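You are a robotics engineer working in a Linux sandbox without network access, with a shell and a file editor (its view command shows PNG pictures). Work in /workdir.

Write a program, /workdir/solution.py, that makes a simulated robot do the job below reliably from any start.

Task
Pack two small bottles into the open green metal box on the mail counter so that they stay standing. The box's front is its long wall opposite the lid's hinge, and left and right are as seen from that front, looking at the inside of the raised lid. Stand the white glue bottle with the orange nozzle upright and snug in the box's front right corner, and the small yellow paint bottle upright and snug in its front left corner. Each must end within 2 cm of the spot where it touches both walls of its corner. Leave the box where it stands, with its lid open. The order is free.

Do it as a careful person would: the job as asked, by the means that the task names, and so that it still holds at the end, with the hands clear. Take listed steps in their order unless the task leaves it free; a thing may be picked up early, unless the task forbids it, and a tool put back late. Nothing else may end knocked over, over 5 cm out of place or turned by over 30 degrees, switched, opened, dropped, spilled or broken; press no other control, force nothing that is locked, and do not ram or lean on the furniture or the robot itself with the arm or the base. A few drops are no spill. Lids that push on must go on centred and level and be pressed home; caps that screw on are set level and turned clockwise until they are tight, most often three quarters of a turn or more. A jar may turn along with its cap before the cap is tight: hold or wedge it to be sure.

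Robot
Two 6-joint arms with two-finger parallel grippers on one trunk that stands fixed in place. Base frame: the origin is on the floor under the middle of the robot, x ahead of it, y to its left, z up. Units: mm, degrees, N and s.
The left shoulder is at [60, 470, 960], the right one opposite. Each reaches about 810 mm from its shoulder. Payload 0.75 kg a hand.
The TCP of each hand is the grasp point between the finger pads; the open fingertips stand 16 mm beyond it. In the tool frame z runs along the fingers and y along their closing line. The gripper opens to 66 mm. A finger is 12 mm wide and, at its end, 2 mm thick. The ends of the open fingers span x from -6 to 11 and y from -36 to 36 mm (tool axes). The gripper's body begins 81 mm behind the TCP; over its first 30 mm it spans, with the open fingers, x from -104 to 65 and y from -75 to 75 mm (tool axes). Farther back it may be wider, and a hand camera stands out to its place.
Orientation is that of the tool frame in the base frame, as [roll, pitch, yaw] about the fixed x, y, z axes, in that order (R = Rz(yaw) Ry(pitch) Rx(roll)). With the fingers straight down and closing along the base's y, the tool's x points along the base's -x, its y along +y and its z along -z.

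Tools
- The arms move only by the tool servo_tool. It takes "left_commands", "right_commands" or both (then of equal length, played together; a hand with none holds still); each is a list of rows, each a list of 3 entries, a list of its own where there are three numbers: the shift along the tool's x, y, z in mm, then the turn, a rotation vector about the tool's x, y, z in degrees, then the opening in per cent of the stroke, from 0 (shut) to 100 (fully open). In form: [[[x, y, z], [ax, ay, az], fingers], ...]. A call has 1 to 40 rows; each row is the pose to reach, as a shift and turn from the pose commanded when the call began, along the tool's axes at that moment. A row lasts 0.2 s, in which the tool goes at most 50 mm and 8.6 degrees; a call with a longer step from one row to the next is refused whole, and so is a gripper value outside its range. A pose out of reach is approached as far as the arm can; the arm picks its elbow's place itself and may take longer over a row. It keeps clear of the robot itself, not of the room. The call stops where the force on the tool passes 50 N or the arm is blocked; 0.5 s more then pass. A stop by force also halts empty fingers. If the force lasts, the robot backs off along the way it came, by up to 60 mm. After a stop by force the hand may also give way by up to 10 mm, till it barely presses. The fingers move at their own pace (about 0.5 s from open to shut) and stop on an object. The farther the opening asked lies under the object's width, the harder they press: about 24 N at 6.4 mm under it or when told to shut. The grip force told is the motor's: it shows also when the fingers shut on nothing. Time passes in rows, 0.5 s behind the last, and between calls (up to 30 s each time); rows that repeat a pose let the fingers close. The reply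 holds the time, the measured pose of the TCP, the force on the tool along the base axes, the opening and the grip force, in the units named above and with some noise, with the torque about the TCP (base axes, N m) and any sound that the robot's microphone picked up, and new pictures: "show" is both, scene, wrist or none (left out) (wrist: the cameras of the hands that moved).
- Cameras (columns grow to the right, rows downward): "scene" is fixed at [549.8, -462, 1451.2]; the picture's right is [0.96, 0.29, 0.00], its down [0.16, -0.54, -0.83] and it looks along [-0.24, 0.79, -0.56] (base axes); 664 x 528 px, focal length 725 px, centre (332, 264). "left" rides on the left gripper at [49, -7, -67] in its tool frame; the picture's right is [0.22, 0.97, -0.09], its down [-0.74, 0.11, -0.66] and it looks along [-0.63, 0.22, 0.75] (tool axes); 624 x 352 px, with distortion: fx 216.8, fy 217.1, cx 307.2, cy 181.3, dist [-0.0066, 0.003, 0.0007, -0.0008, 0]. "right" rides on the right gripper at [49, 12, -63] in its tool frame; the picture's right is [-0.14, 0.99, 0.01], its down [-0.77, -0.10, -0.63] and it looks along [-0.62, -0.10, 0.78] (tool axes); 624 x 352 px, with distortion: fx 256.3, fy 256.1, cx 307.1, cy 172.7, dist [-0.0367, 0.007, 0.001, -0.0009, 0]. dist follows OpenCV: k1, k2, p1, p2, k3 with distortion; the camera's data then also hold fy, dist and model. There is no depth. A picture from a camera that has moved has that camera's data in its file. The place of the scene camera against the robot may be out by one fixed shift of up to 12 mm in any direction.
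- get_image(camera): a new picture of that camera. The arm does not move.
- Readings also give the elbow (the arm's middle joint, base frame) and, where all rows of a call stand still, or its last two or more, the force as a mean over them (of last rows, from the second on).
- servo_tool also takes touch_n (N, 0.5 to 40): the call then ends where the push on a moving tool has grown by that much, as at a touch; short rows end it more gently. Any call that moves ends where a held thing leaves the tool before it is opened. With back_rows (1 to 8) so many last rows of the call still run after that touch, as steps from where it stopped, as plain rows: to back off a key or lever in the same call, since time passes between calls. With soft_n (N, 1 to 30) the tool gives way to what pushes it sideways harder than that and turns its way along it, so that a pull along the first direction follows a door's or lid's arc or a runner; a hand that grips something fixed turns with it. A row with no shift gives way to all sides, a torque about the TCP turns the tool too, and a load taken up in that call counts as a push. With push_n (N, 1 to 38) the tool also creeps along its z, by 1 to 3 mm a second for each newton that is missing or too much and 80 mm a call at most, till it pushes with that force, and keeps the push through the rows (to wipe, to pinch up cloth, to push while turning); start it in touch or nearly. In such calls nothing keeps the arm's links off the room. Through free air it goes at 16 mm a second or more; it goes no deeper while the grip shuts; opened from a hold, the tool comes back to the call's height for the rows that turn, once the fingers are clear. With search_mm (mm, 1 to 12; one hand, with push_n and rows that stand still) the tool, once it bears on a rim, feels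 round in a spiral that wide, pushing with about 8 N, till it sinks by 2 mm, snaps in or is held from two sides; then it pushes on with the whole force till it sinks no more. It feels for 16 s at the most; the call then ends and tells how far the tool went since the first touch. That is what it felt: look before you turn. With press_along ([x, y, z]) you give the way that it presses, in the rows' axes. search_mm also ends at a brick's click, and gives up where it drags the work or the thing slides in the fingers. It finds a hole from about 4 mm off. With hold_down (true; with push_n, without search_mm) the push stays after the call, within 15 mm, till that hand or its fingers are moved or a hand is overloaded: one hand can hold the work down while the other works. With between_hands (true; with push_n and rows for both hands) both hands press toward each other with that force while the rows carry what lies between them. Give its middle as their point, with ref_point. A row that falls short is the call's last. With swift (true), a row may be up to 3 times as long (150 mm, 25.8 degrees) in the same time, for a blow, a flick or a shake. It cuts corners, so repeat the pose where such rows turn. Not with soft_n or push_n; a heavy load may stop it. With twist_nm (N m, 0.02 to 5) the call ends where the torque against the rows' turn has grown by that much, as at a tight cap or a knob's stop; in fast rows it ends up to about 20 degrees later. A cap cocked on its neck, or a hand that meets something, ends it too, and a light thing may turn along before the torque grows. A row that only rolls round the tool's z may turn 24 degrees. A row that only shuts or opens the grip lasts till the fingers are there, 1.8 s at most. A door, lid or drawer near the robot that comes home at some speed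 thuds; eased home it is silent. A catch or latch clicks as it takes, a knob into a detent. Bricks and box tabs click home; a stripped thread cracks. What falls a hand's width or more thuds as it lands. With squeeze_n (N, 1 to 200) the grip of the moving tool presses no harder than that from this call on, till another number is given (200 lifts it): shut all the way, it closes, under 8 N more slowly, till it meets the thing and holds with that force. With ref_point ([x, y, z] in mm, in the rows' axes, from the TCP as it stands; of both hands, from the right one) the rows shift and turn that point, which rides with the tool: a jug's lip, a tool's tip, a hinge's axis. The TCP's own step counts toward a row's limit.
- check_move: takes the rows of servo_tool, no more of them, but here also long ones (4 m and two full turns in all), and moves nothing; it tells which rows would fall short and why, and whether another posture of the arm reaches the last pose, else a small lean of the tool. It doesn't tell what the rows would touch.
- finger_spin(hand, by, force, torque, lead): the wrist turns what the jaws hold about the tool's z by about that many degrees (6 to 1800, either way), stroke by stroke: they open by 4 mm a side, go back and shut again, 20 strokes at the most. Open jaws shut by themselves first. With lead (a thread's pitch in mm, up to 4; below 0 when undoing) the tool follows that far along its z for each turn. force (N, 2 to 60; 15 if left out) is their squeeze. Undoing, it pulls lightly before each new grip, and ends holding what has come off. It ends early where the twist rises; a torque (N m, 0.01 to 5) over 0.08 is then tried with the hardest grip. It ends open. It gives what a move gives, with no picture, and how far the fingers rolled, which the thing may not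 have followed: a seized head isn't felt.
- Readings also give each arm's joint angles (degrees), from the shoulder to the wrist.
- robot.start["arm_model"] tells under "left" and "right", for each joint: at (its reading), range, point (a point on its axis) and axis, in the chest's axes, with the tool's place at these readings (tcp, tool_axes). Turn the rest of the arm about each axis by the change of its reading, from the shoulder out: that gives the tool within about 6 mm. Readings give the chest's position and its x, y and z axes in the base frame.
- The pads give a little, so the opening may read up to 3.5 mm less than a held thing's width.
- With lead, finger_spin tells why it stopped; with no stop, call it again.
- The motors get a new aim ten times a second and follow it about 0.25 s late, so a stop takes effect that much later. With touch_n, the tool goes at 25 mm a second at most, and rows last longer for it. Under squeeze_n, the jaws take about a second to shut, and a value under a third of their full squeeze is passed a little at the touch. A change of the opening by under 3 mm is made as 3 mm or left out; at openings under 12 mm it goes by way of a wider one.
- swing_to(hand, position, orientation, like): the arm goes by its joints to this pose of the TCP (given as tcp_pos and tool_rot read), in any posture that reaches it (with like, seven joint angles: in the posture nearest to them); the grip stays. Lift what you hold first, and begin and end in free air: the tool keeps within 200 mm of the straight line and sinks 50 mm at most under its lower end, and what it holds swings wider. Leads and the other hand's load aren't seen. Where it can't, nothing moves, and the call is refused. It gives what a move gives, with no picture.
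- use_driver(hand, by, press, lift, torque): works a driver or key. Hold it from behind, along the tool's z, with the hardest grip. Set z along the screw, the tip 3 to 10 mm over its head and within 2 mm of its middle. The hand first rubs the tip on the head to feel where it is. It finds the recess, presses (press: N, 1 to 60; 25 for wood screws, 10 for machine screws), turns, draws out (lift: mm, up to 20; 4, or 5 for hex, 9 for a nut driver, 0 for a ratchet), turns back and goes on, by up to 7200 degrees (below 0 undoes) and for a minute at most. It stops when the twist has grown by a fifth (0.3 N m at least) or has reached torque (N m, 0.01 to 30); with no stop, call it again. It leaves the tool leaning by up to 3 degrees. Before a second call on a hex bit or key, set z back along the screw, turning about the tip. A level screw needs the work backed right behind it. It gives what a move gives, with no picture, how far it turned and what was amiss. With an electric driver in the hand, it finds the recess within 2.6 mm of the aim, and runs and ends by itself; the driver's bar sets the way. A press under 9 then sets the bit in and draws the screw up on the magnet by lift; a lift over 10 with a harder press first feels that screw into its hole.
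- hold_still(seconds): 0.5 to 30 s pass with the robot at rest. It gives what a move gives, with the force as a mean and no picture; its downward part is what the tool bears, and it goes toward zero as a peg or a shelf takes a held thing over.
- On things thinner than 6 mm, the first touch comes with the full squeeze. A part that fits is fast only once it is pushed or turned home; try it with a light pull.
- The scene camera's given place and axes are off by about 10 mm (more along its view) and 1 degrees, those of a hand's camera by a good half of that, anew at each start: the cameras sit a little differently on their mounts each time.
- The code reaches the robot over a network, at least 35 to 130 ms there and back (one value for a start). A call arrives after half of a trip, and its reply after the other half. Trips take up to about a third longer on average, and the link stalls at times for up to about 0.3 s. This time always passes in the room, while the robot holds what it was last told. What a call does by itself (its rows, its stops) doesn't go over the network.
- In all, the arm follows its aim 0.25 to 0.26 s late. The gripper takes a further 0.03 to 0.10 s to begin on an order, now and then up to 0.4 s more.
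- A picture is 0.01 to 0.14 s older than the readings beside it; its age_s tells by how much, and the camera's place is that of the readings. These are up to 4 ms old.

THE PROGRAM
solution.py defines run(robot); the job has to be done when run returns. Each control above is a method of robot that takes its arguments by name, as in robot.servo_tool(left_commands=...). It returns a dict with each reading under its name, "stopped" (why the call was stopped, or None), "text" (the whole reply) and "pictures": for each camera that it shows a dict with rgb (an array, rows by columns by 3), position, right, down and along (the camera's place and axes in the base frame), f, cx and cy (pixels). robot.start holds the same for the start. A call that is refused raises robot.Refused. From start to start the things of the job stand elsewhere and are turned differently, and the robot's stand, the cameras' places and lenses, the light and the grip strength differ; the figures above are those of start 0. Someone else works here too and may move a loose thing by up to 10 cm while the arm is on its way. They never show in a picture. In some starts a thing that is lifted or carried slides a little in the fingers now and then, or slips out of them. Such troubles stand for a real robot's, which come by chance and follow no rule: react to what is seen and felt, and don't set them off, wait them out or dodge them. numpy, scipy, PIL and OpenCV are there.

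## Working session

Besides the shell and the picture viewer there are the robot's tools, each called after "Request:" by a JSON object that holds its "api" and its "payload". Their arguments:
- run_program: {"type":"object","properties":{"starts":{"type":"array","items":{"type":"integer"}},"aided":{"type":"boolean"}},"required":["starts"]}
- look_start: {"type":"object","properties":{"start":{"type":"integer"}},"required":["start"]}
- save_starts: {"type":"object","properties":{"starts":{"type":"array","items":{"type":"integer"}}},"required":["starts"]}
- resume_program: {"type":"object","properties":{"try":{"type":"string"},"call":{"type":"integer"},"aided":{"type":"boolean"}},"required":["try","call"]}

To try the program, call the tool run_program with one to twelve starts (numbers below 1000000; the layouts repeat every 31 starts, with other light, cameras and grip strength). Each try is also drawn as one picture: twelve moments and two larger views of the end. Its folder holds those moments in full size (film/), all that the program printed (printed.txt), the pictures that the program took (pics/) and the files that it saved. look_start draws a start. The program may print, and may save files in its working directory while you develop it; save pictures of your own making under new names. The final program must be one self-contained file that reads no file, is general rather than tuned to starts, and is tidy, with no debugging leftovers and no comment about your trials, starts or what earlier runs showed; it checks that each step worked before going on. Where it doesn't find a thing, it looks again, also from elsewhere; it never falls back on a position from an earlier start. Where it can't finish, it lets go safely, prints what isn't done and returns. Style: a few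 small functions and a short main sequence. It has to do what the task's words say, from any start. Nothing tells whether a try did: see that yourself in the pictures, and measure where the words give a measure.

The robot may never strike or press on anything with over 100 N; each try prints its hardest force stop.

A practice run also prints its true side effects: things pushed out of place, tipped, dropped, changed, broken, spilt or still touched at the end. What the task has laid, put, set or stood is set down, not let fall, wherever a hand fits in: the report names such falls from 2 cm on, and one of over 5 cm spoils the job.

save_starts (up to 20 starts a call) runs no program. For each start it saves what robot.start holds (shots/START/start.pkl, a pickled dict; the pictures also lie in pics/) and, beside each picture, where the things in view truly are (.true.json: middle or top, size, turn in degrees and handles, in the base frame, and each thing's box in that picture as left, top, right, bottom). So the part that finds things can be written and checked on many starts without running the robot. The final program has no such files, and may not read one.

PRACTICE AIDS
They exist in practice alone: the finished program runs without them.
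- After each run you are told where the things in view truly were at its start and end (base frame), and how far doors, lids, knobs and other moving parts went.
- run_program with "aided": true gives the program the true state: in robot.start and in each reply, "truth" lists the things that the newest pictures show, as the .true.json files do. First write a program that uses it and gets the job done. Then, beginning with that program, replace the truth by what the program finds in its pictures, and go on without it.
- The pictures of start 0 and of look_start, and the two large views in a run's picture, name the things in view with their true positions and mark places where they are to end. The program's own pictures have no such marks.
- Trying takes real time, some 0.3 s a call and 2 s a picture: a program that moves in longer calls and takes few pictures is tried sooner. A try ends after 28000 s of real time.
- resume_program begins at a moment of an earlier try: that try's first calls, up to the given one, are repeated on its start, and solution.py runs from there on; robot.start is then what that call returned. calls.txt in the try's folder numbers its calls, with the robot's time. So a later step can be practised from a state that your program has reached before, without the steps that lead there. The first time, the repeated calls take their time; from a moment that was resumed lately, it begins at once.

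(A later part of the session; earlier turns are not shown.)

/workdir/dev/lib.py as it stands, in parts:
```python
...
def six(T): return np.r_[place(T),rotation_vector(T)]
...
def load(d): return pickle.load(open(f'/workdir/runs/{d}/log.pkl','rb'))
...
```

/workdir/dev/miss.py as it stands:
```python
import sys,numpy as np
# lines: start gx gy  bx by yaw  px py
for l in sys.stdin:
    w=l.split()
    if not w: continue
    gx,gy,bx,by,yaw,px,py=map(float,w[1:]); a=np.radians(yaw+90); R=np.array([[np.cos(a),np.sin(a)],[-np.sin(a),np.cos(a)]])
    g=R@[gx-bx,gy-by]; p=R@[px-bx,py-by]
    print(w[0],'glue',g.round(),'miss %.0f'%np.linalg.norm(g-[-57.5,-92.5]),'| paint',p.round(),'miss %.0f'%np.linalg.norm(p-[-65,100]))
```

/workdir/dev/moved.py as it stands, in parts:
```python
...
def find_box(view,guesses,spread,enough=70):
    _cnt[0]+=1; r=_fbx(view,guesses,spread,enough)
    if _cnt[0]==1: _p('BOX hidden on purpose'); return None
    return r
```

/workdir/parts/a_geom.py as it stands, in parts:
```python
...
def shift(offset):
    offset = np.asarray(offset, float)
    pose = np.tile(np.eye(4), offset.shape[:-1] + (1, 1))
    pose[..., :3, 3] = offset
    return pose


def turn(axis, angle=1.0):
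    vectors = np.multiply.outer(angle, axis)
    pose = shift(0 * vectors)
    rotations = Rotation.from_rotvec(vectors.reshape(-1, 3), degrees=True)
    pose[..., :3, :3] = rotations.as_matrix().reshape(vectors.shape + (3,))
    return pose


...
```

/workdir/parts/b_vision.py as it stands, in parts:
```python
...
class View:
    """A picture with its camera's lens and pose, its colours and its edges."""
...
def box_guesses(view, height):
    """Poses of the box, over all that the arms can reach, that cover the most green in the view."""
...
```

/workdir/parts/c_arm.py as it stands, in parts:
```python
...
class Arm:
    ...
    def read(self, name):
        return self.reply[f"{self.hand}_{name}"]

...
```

Request:
{"api": "run_program", "payload": {"starts": [236,237,238,239,240,241,242,243,244,245,246,247]}}

```text
start 236: the program ran to its end; ended at 196 s after 141 calls; force stops 0; side effects: none; picture: runs/038_start236/film.png
truly, at the start (base frame, mm): glue bottle middle [565.0, -7.0, 935.0], turned 158.0 degrees; cash box inside top [533.0, 186.0, 868.0], turned -88.0 degrees; acrylic paint bottle middle [548.0, -106.0, 914.0], turned -64.0 degrees; cash box middle [533.0, 186.0, 900.0], turned -88.0 degrees; cash box lid middle [647.0, 190.0, 1019.0], turned to 105.0 degrees (shut 0.0, open 105.0); tape roll middle [570.0, 427.0, 877.0], turned -111.0 degrees; label maker switch middle [555.0, -354.0, 898.0], slid to 0.0 (shut 0.0, open 16.0); sticker pack middle [645.0, -152.0, 867.0], turned -97.0 degrees; label maker Z key middle [574.0, -354.0, 893.0], slid to -0.0 (shut 0.0, open 3.0); label maker X key middle [570.0, -371.0, 893.0], slid to -0.0 (shut 0.0, open 3.0); label maker A key middle [594.0, -352.0, 893.0],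 slid to -0.0 (shut 0.0, open 3.0); label maker C key middle [567.0, -388.0, 893.0], slid to -0.0 (shut 0.0, open 3.0)
truly, at the end (base frame, mm): glue bottle middle [494.0, 95.0, 938.0], turned 155.0 degrees; cash box inside top [533.0, 186.0, 868.0], turned -88.0 degrees; acrylic paint bottle middle [473.0, 278.0, 917.0], turned -34.0 degrees; outgoing parcel middle [527.0, 637.0, 910.0], turned -84.0 degrees; tape roll middle [570.0, 427.0, 877.0], turned -111.0 degrees; label maker switch middle [555.0, -354.0, 898.0], slid to 0.0 (shut 0.0, open 16.0); label maker X key middle [570.0, -371.0, 893.0], slid to -0.0 (shut 0.0, open 3.0); label maker Z key middle [574.0, -354.0, 893.0], slid to -0.0 (shut 0.0, open 3.0)
truly, parts that move: cash box lid turns from 0 (shut) to 105 (open) degrees: 105 at the start, 105 to 105 on the way, 105 at the end; label maker switch slides from 0 (shut) to 16 (open) mm: 0 at the start, 0 to 0 on the way, 0 at the end; label maker Z key slides from 0 (shut) to 3 (open) mm: -0 at the start, -0 to -0 on the way, -0 at the end; label maker X key slides from 0 (shut) to 3 (open) mm: -0 at the start, -0 to -0 on the way, -0 at the end; label maker A key slides from 0 (shut) to 3 (open) mm: -0 at the start, -0 to -0 on the way, -0 at the end; label maker C key slides from 0 (shut) to 3 (open) mm: -0 at the start, -0 to -0 on the way, -0 at the end; label maker V key slides from 0 (shut) to 3 (open) mm: -0 at the start, -0 to -0 on the way, -0 at the end; label maker G key slides from 0 (shut) to 3 (open) mm: -0 at the start, -0 to -0 on the way, -0 at the end

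start 237: the program ran to its end; ended at 199 s after 140 calls; force stops 0; side effects: none; picture: runs/038_start237/film.png
truly, at the start (base frame, mm): glue bottle middle [563.0, -54.0, 931.0], turned 160.0 degrees; cash box inside top [556.0, 179.0, 864.0], turned -91.0 degrees; acrylic paint bottle middle [513.0, -135.0, 910.0], turned 7.0 degrees; cash box middle [556.0, 179.0, 896.0], turned -91.0 degrees; cash box lid middle [670.0, 177.0, 1015.0], turned to 105.0 degrees (shut 0.0, open 105.0); label maker A key middle [595.0, -351.0, 889.0], slid to -0.0 (shut 0.0, open 3.0); sticker pack middle [661.0, -175.0, 863.0], turned -91.0 degrees; label maker Q key middle [616.0, -349.0, 889.0], slid to -0.0 (shut 0.0, open 3.0); note card pack middle [640.0, -283.0, 863.0], turned -94.0 degrees; label maker W key middle [612.0, -366.0, 889.0], slid to -0.0 (shut 0.0, open 3.0); tape roll middle [578.0, 437.0, 873.0], turned -32.0 degrees; label maker middle [604.0, -427.0, 883.0], turned -101.0 degrees
truly, at the end (base frame, mm): glue bottle middle [503.0, 98.0, 934.0], turned 174.0 degrees; cash box inside top [556.0, 179.0, 864.0], turned -91.0 degrees; acrylic paint bottle middle [505.0, 279.0, 913.0], turned 51.0 degrees; outgoing parcel middle [573.0, 629.0, 906.0], turned -87.0 degrees; label maker B key middle [561.0, -422.0, 889.0], slid to -0.0 (shut 0.0, open 3.0); label maker V key middle [564.0, -405.0, 889.0], slid to -0.0 (shut 0.0, open 3.0); label maker C key middle [568.0, -388.0, 889.0], slid to -0.0 (shut 0.0, open 3.0); label maker switch middle [556.0, -354.0, 893.0], slid to 0.0 (shut 0.0, open 16.0); tape roll middle [578.0, 437.0, 873.0], turned -32.0 degrees; label maker F key middle [585.0, -403.0, 889.0], slid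 to -0.0 (shut 0.0, open 3.0); label maker X key middle [571.0, -371.0, 889.0], slid to -0.0 (shut 0.0, open 3.0); label maker D key middle [588.0, -386.0, 889.0], slid to -0.0 (shut 0.0, open 3.0); label maker T key middle [603.0, -418.0, 889.0], slid to -0.0 (shut 0.0, open 3.0); label maker Z key middle [574.0, -353.0, 889.0], slid to -0.0 (shut 0.0, open 3.0); label maker R key middle [606.0, -401.0, 889.0], slid to -0.0 (shut 0.0, open 3.0); label maker S key middle [592.0, -368.0, 889.0], slid to -0.0 (shut 0.0, open 3.0)
truly, parts that move: cash box lid turns from 0 (shut) to 105 (open) degrees: 105 at the start, 105 to 105 on the way, 105 at the end; label maker A key slides from 0 (shut) to 3 (open) mm: -0 at the start, -0 to -0 on the way, -0 at the end; label maker Q key slides from 0 (shut) to 3 (open) mm: -0 at the start, -0 to -0 on the way, -0 at the end; label maker W key slides from 0 (shut) to 3 (open) mm: -0 at the start, -0 to -0 on the way, -0 at the end; label maker I key slides from 0 (shut) to 3 (open) mm: -0 at the start, -0 to -0 on the way, -0 at the end; sealer arm turns from 0 (shut) to 16 (open) degrees: -0 at the start, -0 to -0 on the way, -0 at the end; laminator switch slides from 0 (shut) to 16 (open) mm: 0 at the start, 0 to 0 on the way, 0 at the end; label maker switch slides from 0 (shut) to 16 (open) mm: 0 at the start, 0 to 0 on the way, 0 at the end

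start 238: the program ran to its end; ended at 256 s after 188 calls; force stops 0; side effects: none; picture: runs/038_start238/film.png
truly, at the start (base frame, mm): glue bottle middle [612.0, -83.0, 921.0], turned -39.0 degrees; cash box inside top [621.0, 128.0, 854.0], turned -97.0 degrees; acrylic paint bottle middle [548.0, -177.0, 900.0], turned -179.0 degrees; invoice middle [574.0, -743.0, 852.0], its own corners [[450.0, -868.0, 852.0], [664.0, -894.0, 852.0], [698.0, -617.0, 851.0], [484.0, -591.0, 852.0]], 100% lying open; cash box middle [621.0, 128.0, 886.0], turned -97.0 degrees; label maker print key middle [607.0, -578.0, 878.0], slid to -0.0 (shut 0.0, open 3.0); label maker clear key middle [605.0, -559.0, 878.0], slid to -0.0 (shut 0.0, open 3.0); label maker M key middle [607.0, -537.0, 878.0], slid to -0.0 (shut 0.0, open 3.0); label maker L key middle [629.0, -564.0, 878.0], slid to -0.0 (shut 0.0, open 3.0); label maker N key middle [605.0, -519.0, 878.0], slid to -0.0 (shut 0.0, open 3.0); label maker K key middle [627.0, -547.0, 878.0], slid to -0.0 (shut 0.0, open 3.0); label maker B key middle [604.0, -502.0, 878.0], slid to -0.0 (shut 0.0, open 3.0); label maker P key middle [650.0, -574.0, 878.0], slid to -0.0 (shut 0.0, open 3.0); label maker J key middle [626.0, -529.0, 878.0], slid to -0.0 (shut 0.0, open 3.0); label maker O key middle [648.0, -556.0, 878.0], slid to -0.0 (shut 0.0, open 3.0); label maker V key middle [602.0, -484.0, 878.0], slid to -0.0 (shut 0.0, open 3.0)
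truly, at the end (base frame, mm): glue bottle middle [565.0, 51.0, 924.0], turned -22.0 degrees; cash box inside top [621.0, 128.0, 854.0], turned -97.0 degrees; acrylic paint bottle middle [579.0, 227.0, 903.0], turned -156.0 degrees; label maker switch middle [581.0, -437.0, 883.0], slid to 0.0 (shut 0.0, open 16.0); label maker B key middle [604.0, -502.0, 878.0], slid to -0.0 (shut 0.0, open 3.0); label maker N key middle [605.0, -519.0, 878.0], slid to -0.0 (shut 0.0, open 3.0); label maker V key middle [602.0, -484.0, 878.0], slid to -0.0 (shut 0.0, open 3.0); label maker clear key middle [605.0, -559.0, 878.0], slid to -0.0 (shut 0.0, open 3.0); label maker M key middle [607.0, -537.0, 878.0], slid to -0.0 (shut 0.0, open 3.0); label maker C key middle [601.0, -467.0, 878.0], slid to -0.0 (shut 0.0, open 3.0); label maker print key middle [607.0, -578.0, 878.0], slid to -0.0 (shut 0.0, open 3.0); label maker X key middle [600.0, -449.0, 878.0], slid to -0.0 (shut 0.0, open 3.0); label maker Z key middle [598.0, -432.0, 878.0], slid to -0.0 (shut 0.0, open 3.0); label maker H key middle [625.0, -512.0, 878.0], slid to -0.0 (shut 0.0, open 3.0); label maker G key middle [623.0, -494.0, 878.0], slid to -0.0 (shut 0.0, open 3.0); label maker J key middle [626.0, -529.0, 878.0], slid to -0.0 (shut 0.0, open 3.0)
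truly, parts that move: label maker print key slides from 0 (shut) to 3 (open) mm: -0 at the start, -0 to -0 on the way, -0 at the end; label maker clear key slides from 0 (shut) to 3 (open) mm: -0 at the start, -0 to -0 on the way, -0 at the end; label maker M key slides from 0 (shut) to 3 (open) mm: -0 at the start, -0 to -0 on the way, -0 at the end; label maker L key slides from 0 (shut) to 3 (open) mm: -0 at the start, -0 to -0 on the way, -0 at the end; label maker N key slides from 0 (shut) to 3 (open) mm: -0 at the start, -0 to -0 on the way, -0 at the end; label maker K key slides from 0 (shut) to 3 (open) mm: -0 at the start, -0 to -0 on the way, -0 at the end; label maker B key slides from 0 (shut) to 3 (open) mm: -0 at the start, -0 to -0 on the way, -0 at the end; label maker P key slides from 0 (shut) to 3 (open) mm: -0 at the start, -0 to -0 on the way, -0 at the end

start 239: the program ran to its end; ended at 186 s after 137 calls; force stops 0; side effects: none; picture: runs/038_start239/film.png
truly, at the start (base frame, mm): glue bottle middle [613.0, 8.0, 930.0], turned 175.0 degrees; cash box inside top [581.0, 243.0, 863.0], turned -90.0 degrees; acrylic paint bottle middle [567.0, -59.0, 909.0], turned -106.0 degrees; cash box middle [581.0, 243.0, 895.0], turned -90.0 degrees; cash box lid middle [695.0, 242.0, 1014.0], turned to 105.0 degrees (shut 0.0, open 105.0); label maker Z key middle [586.0, -287.0, 887.0], slid to -0.0 (shut 0.0, open 3.0); label maker A key middle [606.0, -283.0, 887.0], slid to -0.0 (shut 0.0, open 3.0); label maker S key middle [604.0, -301.0, 887.0], slid to -0.0 (shut 0.0, open 3.0)
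truly, at the end (base frame, mm): 
truly, parts that move: cash box lid turns from 0 (shut) to 105 (open) degrees: 105 at the start, 105 to 105 on the way, 105 at the end; label maker Z key slides from 0 (shut) to 3 (open) mm: -0 at the start, -0 to -0 on the way, -0 at the end; label maker A key slides from 0 (shut) to 3 (open) mm: -0 at the start, -0 to -0 on the way, -0 at the end; label maker S key slides from 0 (shut) to 3 (open) mm: -0 at the start, -0 to -0 on the way, -0 at the end; label maker O key slides from 0 (shut) to 3 (open) mm: -0 at the start, -0 to -0 on the way, -0 at the end; laminator switch slides from 0 (shut) to 16 (open) mm: 0 at the start, 0 to 0 on the way, 0 at the end; label maker Q key slides from 0 (shut) to 3 (open) mm: -0 at the start, -0 to -0 on the way, -0 at the end; label maker switch slides from 0 (shut) to 16 (open) mm: 0 at the start, 0 to 0 on the way, 0 at the end

start 240: the program ran to its end; ended at 247 s after 175 calls; force stops 0; side effects: none; picture: runs/038_start240/film.png
truly, at the start (base frame, mm): glue bottle middle [633.0, 4.0, 925.0], turned -158.0 degrees; cash box inside top [584.0, 225.0, 857.0], turned -87.0 degrees; acrylic paint bottle middle [576.0, -101.0, 904.0], turned -117.0 degrees; cash box middle [584.0, 225.0, 890.0], turned -87.0 degrees; label maker switch middle [621.0, -309.0, 887.0], slid to 0.0 (shut 0.0, open 16.0); cash box lid middle [697.0, 232.0, 1008.0], turned to 105.0 degrees (shut 0.0, open 105.0); label maker Z key middle [640.0, -305.0, 882.0], slid to -0.0 (shut 0.0, open 3.0); label maker X key middle [639.0, -323.0, 882.0], slid to -0.0 (shut 0.0, open 3.0); label maker A key middle [660.0, -301.0, 882.0], slid to -0.0 (shut 0.0, open 3.0); label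 maker C key middle [638.0, -340.0, 882.0], slid to -0.0 (shut 0.0, open 3.0); label maker S key middle [659.0, -318.0, 882.0], slid to -0.0 (shut 0.0, open 3.0); label maker V key middle [637.0, -358.0, 882.0], slid to -0.0 (shut 0.0, open 3.0); sticker pack middle [711.0, -99.0, 856.0], turned -82.0 degrees; label maker Q key middle [680.0, -296.0, 882.0], slid to -0.0 (shut 0.0, open 3.0); label maker D key middle [658.0, -336.0, 882.0], slid to -0.0 (shut 0.0, open 3.0); label maker W key middle [679.0, -313.0, 882.0], slid to -0.0 (shut 0.0, open 3.0)
truly, at the end (base frame, mm): glue bottle middle [538.0, 131.0, 928.0], turned -146.0 degrees; cash box inside top [584.0, 225.0, 857.0], turned -87.0 degrees; acrylic paint bottle middle [521.0, 321.0, 907.0], turned -80.0 degrees; tape roll middle [546.0, 498.0, 867.0], turned -61.0 degrees; outgoing parcel middle [565.0, 675.0, 925.0], turned -83.0 degrees
truly, parts that move: label maker switch slides from 0 (shut) to 16 (open) mm: 0 at the start, 0 to 0 on the way, 0 at the end; cash box lid turns from 0 (shut) to 105 (open) degrees: 105 at the start, 105 to 105 on the way, 105 at the end; label maker Z key slides from 0 (shut) to 3 (open) mm: -0 at the start, -0 to -0 on the way, -0 at the end; label maker X key slides from 0 (shut) to 3 (open) mm: -0 at the start, -0 to -0 on the way, -0 at the end; label maker A key slides from 0 (shut) to 3 (open) mm: -0 at the start, -0 to -0 on the way, -0 at the end; label maker C key slides from 0 (shut) to 3 (open) mm: -0 at the start, -0 to -0 on the way, -0 at the end; label maker S key slides from 0 (shut) to 3 (open) mm: -0 at the start, -0 to -0 on the way, -0 at the end; label maker V key slides from 0 (shut) to 3 (open) mm: -0 at the start, -0 to -0 on the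 way, -0 at the end

start 241: the program ran to its end; ended at 194 s after 133 calls; force stops 0; side effects: none; picture: runs/038_start241/film.png
truly, at the start (base frame, mm): glue bottle middle [555.0, 6.0, 923.0], turned 49.0 degrees; cash box inside top [548.0, 207.0, 855.0], turned -88.0 degrees; acrylic paint bottle middle [543.0, -106.0, 902.0], turned 165.0 degrees; cash box middle [548.0, 207.0, 888.0], turned -88.0 degrees; cash box lid middle [661.0, 211.0, 1006.0], turned to 105.0 degrees (shut 0.0, open 105.0); label maker Q key middle [583.0, -321.0, 880.0], slid to -0.0 (shut 0.0, open 3.0); sticker pack middle [666.0, -136.0, 854.0], turned -89.0 degrees
truly, at the end (base frame, mm): glue bottle middle [501.0, 113.0, 926.0], turned 47.0 degrees; cash box inside top [548.0, 207.0, 855.0], turned -88.0 degrees; acrylic paint bottle middle [488.0, 302.0, 905.0], turned 96.0 degrees; outgoing parcel middle [539.0, 657.0, 898.0], turned -84.0 degrees; label maker switch middle [527.0, -344.0, 885.0], slid to 0.0 (shut 0.0, open 16.0); tape roll middle [570.0, 459.0, 865.0], turned -85.0 degrees; label maker C key middle [549.0, -373.0, 880.0], slid to -0.0 (shut 0.0, open 3.0); label maker X key middle [547.0, -355.0, 880.0], slid to -0.0 (shut 0.0, open 3.0); label maker Z key middle [545.0, -338.0, 880.0], slid to -0.0 (shut 0.0, open 3.0); label maker A key middle [564.0, -329.0, 880.0], slid to -0.0 (shut 0.0, open 3.0)
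truly, parts that move: cash box lid turns from 0 (shut) to 105 (open) degrees: 105 at the start, 105 to 105 on the way, 105 at the end; label maker Q key slides from 0 (shut) to 3 (open) mm: -0 at the start, -0 to -0 on the way, -0 at the end; label maker print key slides from 0 (shut) to 3 (open) mm: -0 at the start, -0 to -0 on the way, -0 at the end; label maker clear key slides from 0 (shut) to 3 (open) mm: -0 at the start, -0 to -0 on the way, -0 at the end; label maker M key slides from 0 (shut) to 3 (open) mm: -0 at the start, -0 to -0 on the way, -0 at the end; label maker L key slides from 0 (shut) to 3 (open) mm: -0 at the start, -0 to -0 on the way, -0 at the end; laminator switch slides from 0 (shut) to 16 (open) mm: 0 at the start, 0 to 0 on the way, 0 at the end; sealer arm turns from 0 (shut) to 16 (open) degrees: -0 at the start, -0 to -0 on the way, -0 at the end

start 242: the program ran to its end; ended at 320 s after 223 calls; force stops 0; side effects: none; picture: runs/038_start242/film.png
truly, at the start (base frame, mm): glue bottle middle [682.0, -114.0, 929.0], turned -112.0 degrees; cash box inside top [625.0, 105.0, 861.0], turned -83.0 degrees; acrylic paint bottle middle [667.0, -222.0, 908.0], turned 51.0 degrees; cash box middle [625.0, 105.0, 894.0], turned -83.0 degrees
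truly, at the end (base frame, mm): glue bottle middle [586.0, 10.0, 932.0], turned -96.0 degrees; cash box inside top [625.0, 105.0, 861.0], turned -83.0 degrees; acrylic paint bottle middle [556.0, 195.0, 911.0], turned 76.0 degrees; outgoing parcel middle [581.0, 553.0, 904.0], turned -79.0 degrees
truly, parts that move: cash box lid turns from 0 (shut) to 105 (open) degrees: 105 at the start, 105 to 105 on the way, 105 at the end; label maker Q key slides from 0 (shut) to 3 (open) mm: -0 at the start, -0 to -0 on the way, -0 at the end; sealer arm turns from 0 (shut) to 16 (open) degrees: -0 at the start, -0 to -0 on the way, -0 at the end; laminator switch slides from 0 (shut) to 16 (open) mm: 0 at the start, 0 to 0 on the way, 0 at the end; label maker Z key slides from 0 (shut) to 3 (open) mm: -0 at the start, -0 to -0 on the way, -0 at the end; label maker A key slides from 0 (shut) to 3 (open) mm: -0 at the start, -0 to -0 on the way, -0 at the end; label maker X key slides from 0 (shut) to 3 (open) mm: -0 at the start, -0 to -0 on the way, -0 at the end; label maker S key slides from 0 (shut) to 3 (open) mm: -0 at the start, -0 to -0 on the way, -0 at the end
Setback with the paint bottle: stopped in row 4 (left hand): the held thing left the tool; the commanded pose is now the measured one
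Setback with the paint bottle: the paint bottle has left the fingers
Setback with the paint bottle: the paint bottle has left the fingers

start 243: the program ran to its end; ended at 204 s after 145 calls; force stops 0; side effects: none; picture: runs/038_start243/film.png
truly, at the start (base frame, mm): 
truly, at the end (base frame, mm): glue bottle middle [521.0, 93.0, 924.0], turned -61.0 degrees; cash box inside top [578.0, 176.0, 854.0], turned -91.0 degrees; acrylic paint bottle middle [525.0, 273.0, 903.0], turned 106.0 degrees; label maker print key middle [577.0, -525.0, 879.0], slid to -0.0 (shut 0.0, open 3.0); label maker clear key middle [578.0, -506.0, 879.0], slid to -0.0 (shut 0.0, open 3.0); label maker M key middle [583.0, -485.0, 879.0], slid to -0.0 (shut 0.0, open 3.0); label maker N key middle [584.0, -467.0, 879.0], slid to -0.0 (shut 0.0, open 3.0); label maker B key middle [585.0, -450.0, 879.0], slid to -0.0 (shut 0.0, open 3.0); label maker L key middle [601.0, -515.0, 879.0], slid to -0.0 (shut 0.0, open 3.0); label maker K key middle [602.0, -497.0, 879.0], slid to -0.0 (shut 0.0, open 3.0); label maker V key middle [586.0, -432.0, 879.0], slid to -0.0 (shut 0.0, open 3.0); label maker switch middle [571.0, -383.0, 883.0], slid to 0.0 (shut 0.0, open 16.0); label maker J key middle [603.0, -480.0, 879.0], slid to -0.0 (shut 0.0, open 3.0); label maker C key middle [587.0, -415.0, 879.0], slid to -0.0 (shut 0.0, open 3.0); label maker H key middle [604.0, -462.0, 879.0], slid to -0.0 (shut 0.0, open 3.0); label maker G key middle [605.0, -445.0, 879.0], slid to -0.0 (shut 0.0, open 3.0)
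truly, parts that move: label maker print key slides from 0 (shut) to 3 (open) mm: -0 at the start, -0 to -0 on the way, -0 at the end; label maker clear key slides from 0 (shut) to 3 (open) mm: -0 at the start, -0 to -0 on the way, -0 at the end; label maker M key slides from 0 (shut) to 3 (open) mm: -0 at the start, -0 to -0 on the way, -0 at the end; label maker N key slides from 0 (shut) to 3 (open) mm: -0 at the start, -0 to -0 on the way, -0 at the end; label maker B key slides from 0 (shut) to 3 (open) mm: -0 at the start, -0 to -0 on the way, -0 at the end; label maker L key slides from 0 (shut) to 3 (open) mm: -0 at the start, -0 to -0 on the way, -0 at the end; label maker V key slides from 0 (shut) to 3 (open) mm: -0 at the start, -0 to -0 on the way, -0 at the end; label maker K key slides from 0 (shut) to 3 (open) mm: -0 at the start, -0 to -0 on the way, -0 at the end

start 244: the program ran to its end; ended at 191 s after 136 calls; force stops 0; side effects: none; picture: runs/038_start244/film.png
truly, at the start (base frame, mm): glue bottle middle [584.0, 13.0, 926.0], turned 99.0 degrees; cash box inside top [596.0, 214.0, 859.0], turned -93.0 degrees; acrylic paint bottle middle [570.0, -77.0, 905.0], turned -13.0 degrees; cash box middle [596.0, 214.0, 891.0], turned -93.0 degrees; cash box lid middle [709.0, 208.0, 1010.0], turned to 105.0 degrees (shut 0.0, open 105.0); label maker switch middle [528.0, -347.0, 889.0], slid to 0.0 (shut 0.0, open 16.0); label maker Z key middle [546.0, -343.0, 884.0], slid to -0.0 (shut 0.0, open 3.0); label maker A key middle [566.0, -337.0, 884.0], slid to -0.0 (shut 0.0, open 3.0); label maker X key middle [546.0, -361.0, 884.0], slid to -0.0 (shut 0.0, open 3.0); label maker Q key middle [586.0, -331.0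, 884.0], slid to -0.0 (shut 0.0, open 3.0); label maker S key middle [566.0, -355.0, 884.0], slid to -0.0 (shut 0.0, open 3.0); label maker C key middle [546.0, -378.0, 884.0], slid to -0.0 (shut 0.0, open 3.0)
truly, at the end (base frame, mm): glue bottle middle [539.0, 126.0, 929.0], turned 102.0 degrees; cash box inside top [596.0, 214.0, 859.0], turned -93.0 degrees; acrylic paint bottle middle [544.0, 314.0, 908.0], turned 12.0 degrees; label maker print key middle [544.0, -489.0, 884.0], slid to -0.0 (shut 0.0, open 3.0); label maker clear key middle [544.0, -470.0, 884.0], slid to -0.0 (shut 0.0, open 3.0); label maker M key middle [547.0, -448.0, 884.0], slid to -0.0 (shut 0.0, open 3.0); label maker N key middle [547.0, -431.0, 884.0], slid to -0.0 (shut 0.0, open 3.0); label maker L key middle [567.0, -477.0, 884.0], slid to -0.0 (shut 0.0, open 3.0); label maker B key middle [546.0, -413.0, 884.0], slid to -0.0 (shut 0.0, open 3.0); label maker K key middle [567.0, -460.0, 884.0], slid to -0.0 (shut 0.0, open 3.0); label maker V key middle [546.0, -396.0, 884.0], slid to -0.0 (shut 0.0, open 3.0); label maker J key middle [567.0, -442.0, 884.0], slid to -0.0 (shut 0.0, open 3.0); label maker switch middle [528.0, -347.0, 889.0], slid to 0.0 (shut 0.0, open 16.0); label maker H key middle [566.0, -425.0, 884.0], slid to -0.0 (shut 0.0, open 3.0); label maker C key middle [546.0, -378.0, 884.0], slid to -0.0 (shut 0.0, open 3.0); label maker P key middle [587.0, -489.0, 884.0], slid to -0.0 (shut 0.0, open 3.0)
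truly, parts that move: cash box lid turns from 0 (shut) to 105 (open) degrees: 105 at the start, 105 to 105 on the way, 105 at the end; label maker switch slides from 0 (shut) to 16 (open) mm: 0 at the start, 0 to 0 on the way, 0 at the end; label maker Z key slides from 0 (shut) to 3 (open) mm: -0 at the start, -0 to -0 on the way, -0 at the end; label maker A key slides from 0 (shut) to 3 (open) mm: -0 at the start, -0 to -0 on the way, -0 at the end; label maker X key slides from 0 (shut) to 3 (open) mm: -0 at the start, -0 to -0 on the way, -0 at the end; label maker Q key slides from 0 (shut) to 3 (open) mm: -0 at the start, -0 to -0 on the way, -0 at the end; label maker S key slides from 0 (shut) to 3 (open) mm: -0 at the start, -0 to -0 on the way, -0 at the end; label maker C key slides from 0 (shut) to 3 (open) mm: -0 at the start, -0 to -0 on the way, -0 at the end

start 245: the program ran to its end; ended at 300 s after 213 calls; force stops 0; side effects: none; picture: runs/038_start245/film.png
truly, at the start (base frame, mm): glue bottle middle [632.0, -118.0, 924.0], turned 174.0 degrees; cash box inside top [622.0, 93.0, 857.0], turned -96.0 degrees; acrylic paint bottle middle [605.0, -212.0, 903.0], turned 159.0 degrees; label maker switch middle [577.0, -438.0, 886.0], slid to 0.0 (shut 0.0, open 16.0); cash box middle [622.0, 93.0, 889.0], turned -96.0 degrees; label maker Z key middle [595.0, -442.0, 881.0], slid to -0.0 (shut 0.0, open 3.0)
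truly, at the end (base frame, mm): glue bottle middle [563.0, 13.0, 927.0], turned -174.0 degrees; cash box inside top [622.0, 93.0, 857.0], turned -96.0 degrees; acrylic paint bottle middle [572.0, 197.0, 906.0], turned -165.0 degrees; label maker middle [607.0, -520.0, 876.0], turned -114.0 degrees
truly, parts that move: label maker switch slides from 0 (shut) to 16 (open) mm: 0 at the start, 0 to 0 on the way, 0 at the end; label maker Z key slides from 0 (shut) to 3 (open) mm: -0 at the start, -0 to -0 on the way, -0 at the end; label maker S key slides from 0 (shut) to 3 (open) mm: -0 at the start, -0 to -0 on the way, -0 at the end; label maker A key slides from 0 (shut) to 3 (open) mm: -0 at the start, -0 to -0 on the way, -0 at the end; cash box lid turns from 0 (shut) to 105 (open) degrees: 105 at the start, 105 to 105 on the way, 105 at the end; laminator switch slides from 0 (shut) to 16 (open) mm: 0 at the start, 0 to 0 on the way, 0 at the end; sealer arm turns from 0 (shut) to 16 (open) degrees: -0 at the start, -0 to -0 on the way, -0 at the end; label maker print key slides from 0 (shut) to 3 (open) mm: -0 at the start, -0 to -0 on the way, -0 at the end
Setback with the paint bottle: the paint bottle has left the fingers

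start 246: the program ran to its end; ended at 254 s after 170 calls; force stops 0; side effects: none; picture: runs/038_start246/film.png
truly, at the start (base frame, mm): glue bottle middle [595.0, -41.0, 927.0], turned 74.0 degrees; cash box inside top [594.0, 189.0, 860.0], turned -93.0 degrees; acrylic paint bottle middle [569.0, -130.0, 906.0], turned -63.0 degrees; cash box middle [594.0, 189.0, 892.0], turned -93.0 degrees; cash box lid middle [707.0, 182.0, 1011.0], turned to 105.0 degrees (shut 0.0, open 105.0); label maker switch middle [548.0, -348.0, 889.0], slid to 0.0 (shut 0.0, open 16.0); label maker Z key middle [567.0, -347.0, 884.0], slid to -0.0 (shut 0.0, open 3.0)
truly, at the end (base frame, mm): glue bottle middle [540.0, 102.0, 930.0], turned 87.0 degrees; cash box inside top [594.0, 189.0, 860.0], turned -93.0 degrees; acrylic paint bottle middle [537.0, 287.0, 909.0], turned -23.0 degrees; label maker clear key middle [546.0, -472.0, 884.0], slid to -0.0 (shut 0.0, open 3.0); label maker M key middle [552.0, -451.0, 884.0], slid to -0.0 (shut 0.0, open 3.0); label maker N key middle [554.0, -433.0, 884.0], slid to -0.0 (shut 0.0, open 3.0); label maker B key middle [557.0, -416.0, 884.0], slid to -0.0 (shut 0.0, open 3.0); label maker J key middle [573.0, -448.0, 884.0], slid to -0.0 (shut 0.0, open 3.0); label maker V key middle [559.0, -399.0, 884.0], slid to -0.0 (shut 0.0, open 3.0); label maker H key middle [575.0, -430.0, 884.0], slid to -0.0 (shut 0.0, open 3.0); label maker I key middle [591.0, -462.0, 884.0], slid to -0.0 (shut 0.0, open 3.0); label maker C key middle [562.0, -381.0, 884.0], slid to -0.0 (shut 0.0, open 3.0); label maker G key middle [578.0, -413.0, 884.0], slid to -0.0 (shut 0.0, open 3.0); label maker switch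 middle [548.0, -348.0, 889.0], slid to 0.0 (shut 0.0, open 16.0); label maker U key middle [593.0, -444.0, 884.0], slid to -0.0 (shut 0.0, open 3.0); label maker F key middle [580.0, -396.0, 884.0], slid to -0.0 (shut 0.0, open 3.0)
truly, parts that move: cash box lid turns from 0 (shut) to 105 (open) degrees: 105 at the start, 105 to 105 on the way, 105 at the end; label maker switch slides from 0 (shut) to 16 (open) mm: 0 at the start, 0 to 0 on the way, 0 at the end; label maker Z key slides from 0 (shut) to 3 (open) mm: -0 at the start, -0 to -0 on the way, -0 at the end; label maker X key slides from 0 (shut) to 3 (open) mm: -0 at the start, -0 to -0 on the way, -0 at the end; label maker D key slides from 0 (shut) to 3 (open) mm: -0 at the start, -0 to -0 on the way, -0 at the end; label maker R key slides from 0 (shut) to 3 (open) mm: -0 at the start, -0 to -0 on the way, -0 at the end; label maker S key slides from 0 (shut) to 3 (open) mm: -0 at the start, -0 to -0 on the way, -0 at the end; label maker A key slides from 0 (shut) to 3 (open) mm: -0 at the start, -0 to -0 on the way, -0 at the end

start 247: the program ran to its end; ended at 213 s after 151 calls; force stops 0; side effects: none; picture: runs/038_start247/film.png
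truly, at the start (base frame, mm): glue bottle middle [573.0, -89.0, 927.0], turned 132.0 degrees; cash box inside top [581.0, 137.0, 860.0], turned -96.0 degrees; acrylic paint bottle middle [537.0, -154.0, 906.0], turned -51.0 degrees; invoice middle [546.0, -734.0, 857.0], its own corners [[423.0, -862.0, 857.0], [638.0, -885.0, 857.0], [668.0, -607.0, 857.0], [453.0, -584.0, 857.0]], 100% lying open; label maker print key middle [485.0, -530.0, 884.0], slid to -0.0 (shut 0.0, open 3.0); label maker P key middle [526.0, -546.0, 884.0], slid to -0.0 (shut 0.0, open 3.0); label maker clear key middle [493.0, -512.0, 884.0], slid to -0.0 (shut 0.0, open 3.0); cash box middle [581.0, 137.0, 892.0], turned -96.0 degrees; label maker L key middle [511.0, -528.0, 884.0], slid to -0.0 (shut 0.0, open 3.0); label maker O key middle [532.0, -529.0, 884.0], slid to -0.0 (shut 0.0, open 3.0); label maker K key middle [518.0, -511.0, 884.0], slid to -0.0 (shut 0.0, open 3.0); label maker M key middle [504.0, -493.0, 884.0], slid to -0.0 (shut 0.0, open 3.0); label maker I key middle [539.0, -513.0, 884.0], slid to -0.0 (shut 0.0, open 3.0); label maker J key middle [524.0, -495.0, 884.0], slid to -0.0 (shut 0.0, open 3.0); label maker N key middle [510.0, -477.0, 884.0], slid to -0.0 (shut 0.0, open 3.0); label maker U key middle [545.0, -497.0, 884.0], slid to -0.0 (shut 0.0, open 3.0)
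truly, at the end (base frame, mm): glue bottle middle [517.0, 96.0, 930.0], turned 151.0 degrees; cash box inside top [583.0, 164.0, 860.0], turned -99.0 degrees; acrylic paint bottle middle [539.0, 268.0, 909.0], turned -32.0 degrees; label maker print key middle [485.0, -530.0, 884.0], slid to -0.0 (shut 0.0, open 3.0); label maker clear key middle [493.0, -512.0, 884.0], slid to -0.0 (shut 0.0, open 3.0); label maker M key middle [504.0, -493.0, 884.0], slid to -0.0 (shut 0.0, open 3.0); label maker L key middle [511.0, -528.0, 884.0], slid to -0.0 (shut 0.0, open 3.0); label maker N key middle [510.0, -477.0, 884.0], slid to -0.0 (shut 0.0, open 3.0); label maker K key middle [518.0, -511.0, 884.0], slid to -0.0 (shut 0.0, open 3.0); label maker P key middle [526.0, -546.0, 884.0], slid to -0.0 (shut 0.0, open 3.0); label maker J key middle [524.0, -495.0, 884.0], slid to -0.0 (shut 0.0, open 3.0); label maker B key middle [517.0, -461.0, 884.0], slid to -0.0 (shut 0.0, open 3.0); label maker O key middle [532.0, -529.0, 884.0], slid to -0.0 (shut 0.0, open 3.0); label maker H key middle [531.0, -479.0, 884.0], slid to -0.0 (shut 0.0, open 3.0); label maker V key middle [523.0, -444.0, 884.0], slid to -0.0 (shut 0.0, open 3.0); label maker I key middle [539.0, -513.0, 884.0], slid to -0.0 (shut 0.0, open 3.0)
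truly, parts that move: label maker print key slides from 0 (shut) to 3 (open) mm: -0 at the start, -0 to -0 on the way, -0 at the end; label maker P key slides from 0 (shut) to 3 (open) mm: -0 at the start, -0 to -0 on the way, -0 at the end; label maker clear key slides from 0 (shut) to 3 (open) mm: -0 at the start, -0 to -0 on the way, -0 at the end; label maker L key slides from 0 (shut) to 3 (open) mm: -0 at the start, -0 to -0 on the way, -0 at the end; label maker O key slides from 0 (shut) to 3 (open) mm: -0 at the start, -0 to -0 on the way, -0 at the end; label maker K key slides from 0 (shut) to 3 (open) mm: -0 at the start, -0 to -0 on the way, -0 at the end; label maker M key slides from 0 (shut) to 3 (open) mm: -0 at the start, -0 to -0 on the way, -0 at the end; label maker I key slides from 0 (shut) to 3 (open) mm: -0 at the start, -0 to -0 on the way, -0 at the end
```

```bash
cd /workdir; python3 dev/miss.py <<E
236 494 95 533 186 -88 473 278
237 503 98 556 179 -91 505 279
238 565 51 621 128 -97 579 227
240 538 131 584 225 -87 521 321
241 501 113 548 207 -88 488 302
242 586 10 625 105 -83 556 195
243 521 93 578 176 -91 525 273
244 539 126 596 214 -93 544 314
245 563 13 622 93 -96 572 197
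246 540 102 594 189 -93 537 287
247 517 96 583 164 -99 539 268
E
export OMP_NUM_THREADS=1; python3 dev/endmiss.py 038_start239; python3 - <<'E'
exec(open('/workdir/dev/lib.py').read())
def pic(f):
    d=json.load(open(f[:-4]+'.json')); d['rgb']=cv2.imread(f)[:,:,::-1]; return View(d)
fs=sorted(glob.glob('/workdir/runs/038_start247/pics/*_scene.png')); first=pic(fs[1])
box=find_box(first,box_guesses(first,860),[20,20,20,1,1,6])
for f in fs[1:]:
    e=find_box(pic(f),[box,box@shift([0,27,0])@turn(Z,-3)],[20,20,0,0,0,6],enough=30)
    print(f[-13:],None if e is None else six(inv(box)@e)[[0,1,5]])
print(' '.join(x.split('/')[-1][:5] for x in sorted(glob.glob('/workdir/runs/038_start247/pics/*.png'))))
E
cat dev/seq.py
```

```text
236 glue [-42. -90.] miss 16 | paint [-57.  94.] miss 10
237 glue [-52. -82.] miss 12 | paint [-53.  99.] miss 12
238 glue [-46. -83.] miss 15 | paint [-54.  93.] miss 13
240 glue [-51. -91.] miss 7 | paint [-58.  99.] miss 7
241 glue [-50. -92.] miss 7 | paint [-57.  97.] miss 9
242 glue [-50. -90.] miss 8 | paint [-58.  98.] miss 8
243 glue [-56. -84.] miss 9 | paint [-55.  96.] miss 11
244 glue [-52. -91.] miss 5 | paint [-57.  97.] miss 8
245 glue [-50. -86.] miss 10 | paint [-61.  98.] miss 5
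246 glue [-49. -90.] miss 9 | paint [-62.  95.] miss 6
247 glue [-55. -77.] miss 15 | paint [-60.  96.] miss 7
038_start239 box shift [-0.  0.] paint bottle 6 glue bottle 6
006_scene.png [ 0.  0. -0.]
010_scene.png [-0.  -0.1  0. ]
025_scene.png [ 0.  0. -0.]
043_scene.png [-0.  0. -0.]
047_scene.png [-0.   0.1 -0. ]
062_scene.png [-0.1  0.1 -0.1]
073_scene.png [-0.1  0.1 -0. ]
090_scene.png [-0.3 27.5 -2.4]
094_scene.png [-0.4 27.5 -2.3]
106_scene.png [-0.5 27.5 -2.3]
110_scene.png [-0.5 27.6 -2.4]
112_scene.png [-0.5 27.6 -2.4]
122_scene.png [-0.3 27.7 -2.4]
142_scene.png [-0.4 27.4 -2.3]
146_scene.png [-0.4 27.3 -2.3]
159_scene.png [-0.4 27.5 -2.4]
165_scene.png [-0.4 27.7 -2.4]
167_scene.png [-0.4 27.7 -2.4]
000_l 000_r 000_s 006_s 009_l 010_s 011_l 017_r 025_s 026_r 027_r 030_r 034_r 039_r 043_s 044_r 047_s 048_r 051_r 062_s 063_r 073_s 074_l 075_l 078_l 081_l 086_l 090_s 091_l 094_s 095_l 097_l 106_s 107_l 110_s 111_l 112_s 113_l 122_s 123_r 124_r 126_r 131_r 138_r 142_s 143_r 146_s 147_r 149_r 159_s 160_r 165_s 166_l 167_s 168_l
import sys,glob,cv2,numpy as np,os
d=sys.argv[1]; ims=[]
for n in sys.argv[2:]:
    f=glob.glob(f'/workdir/runs/{d}/pics/{int(n):03d}_*.png')[0]; im=cv2.imread(f)
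    if 'scene' in f: im=cv2.resize(im,(416,331))[40:40+235+40]
    else: im=cv2.copyMakeBorder(cv2.resize(im[::-1,::-1],(416,235),interpolation=cv2.INTER_AREA),20,20,0,0,0)
    im=np.ascontiguousarray(im); cv2.putText(im,os.path.basename(f)[:-4],(5,18),0,0.6,(0,0,255),2); ims.append(im)
while len(ims)%4: ims.append(0*ims[0])
cv2.imwrite('/workdir/dev/v.png',np.vstack([np.hstack(ims[i:i+4]) for i in range(0,len(ims),4)]))
```

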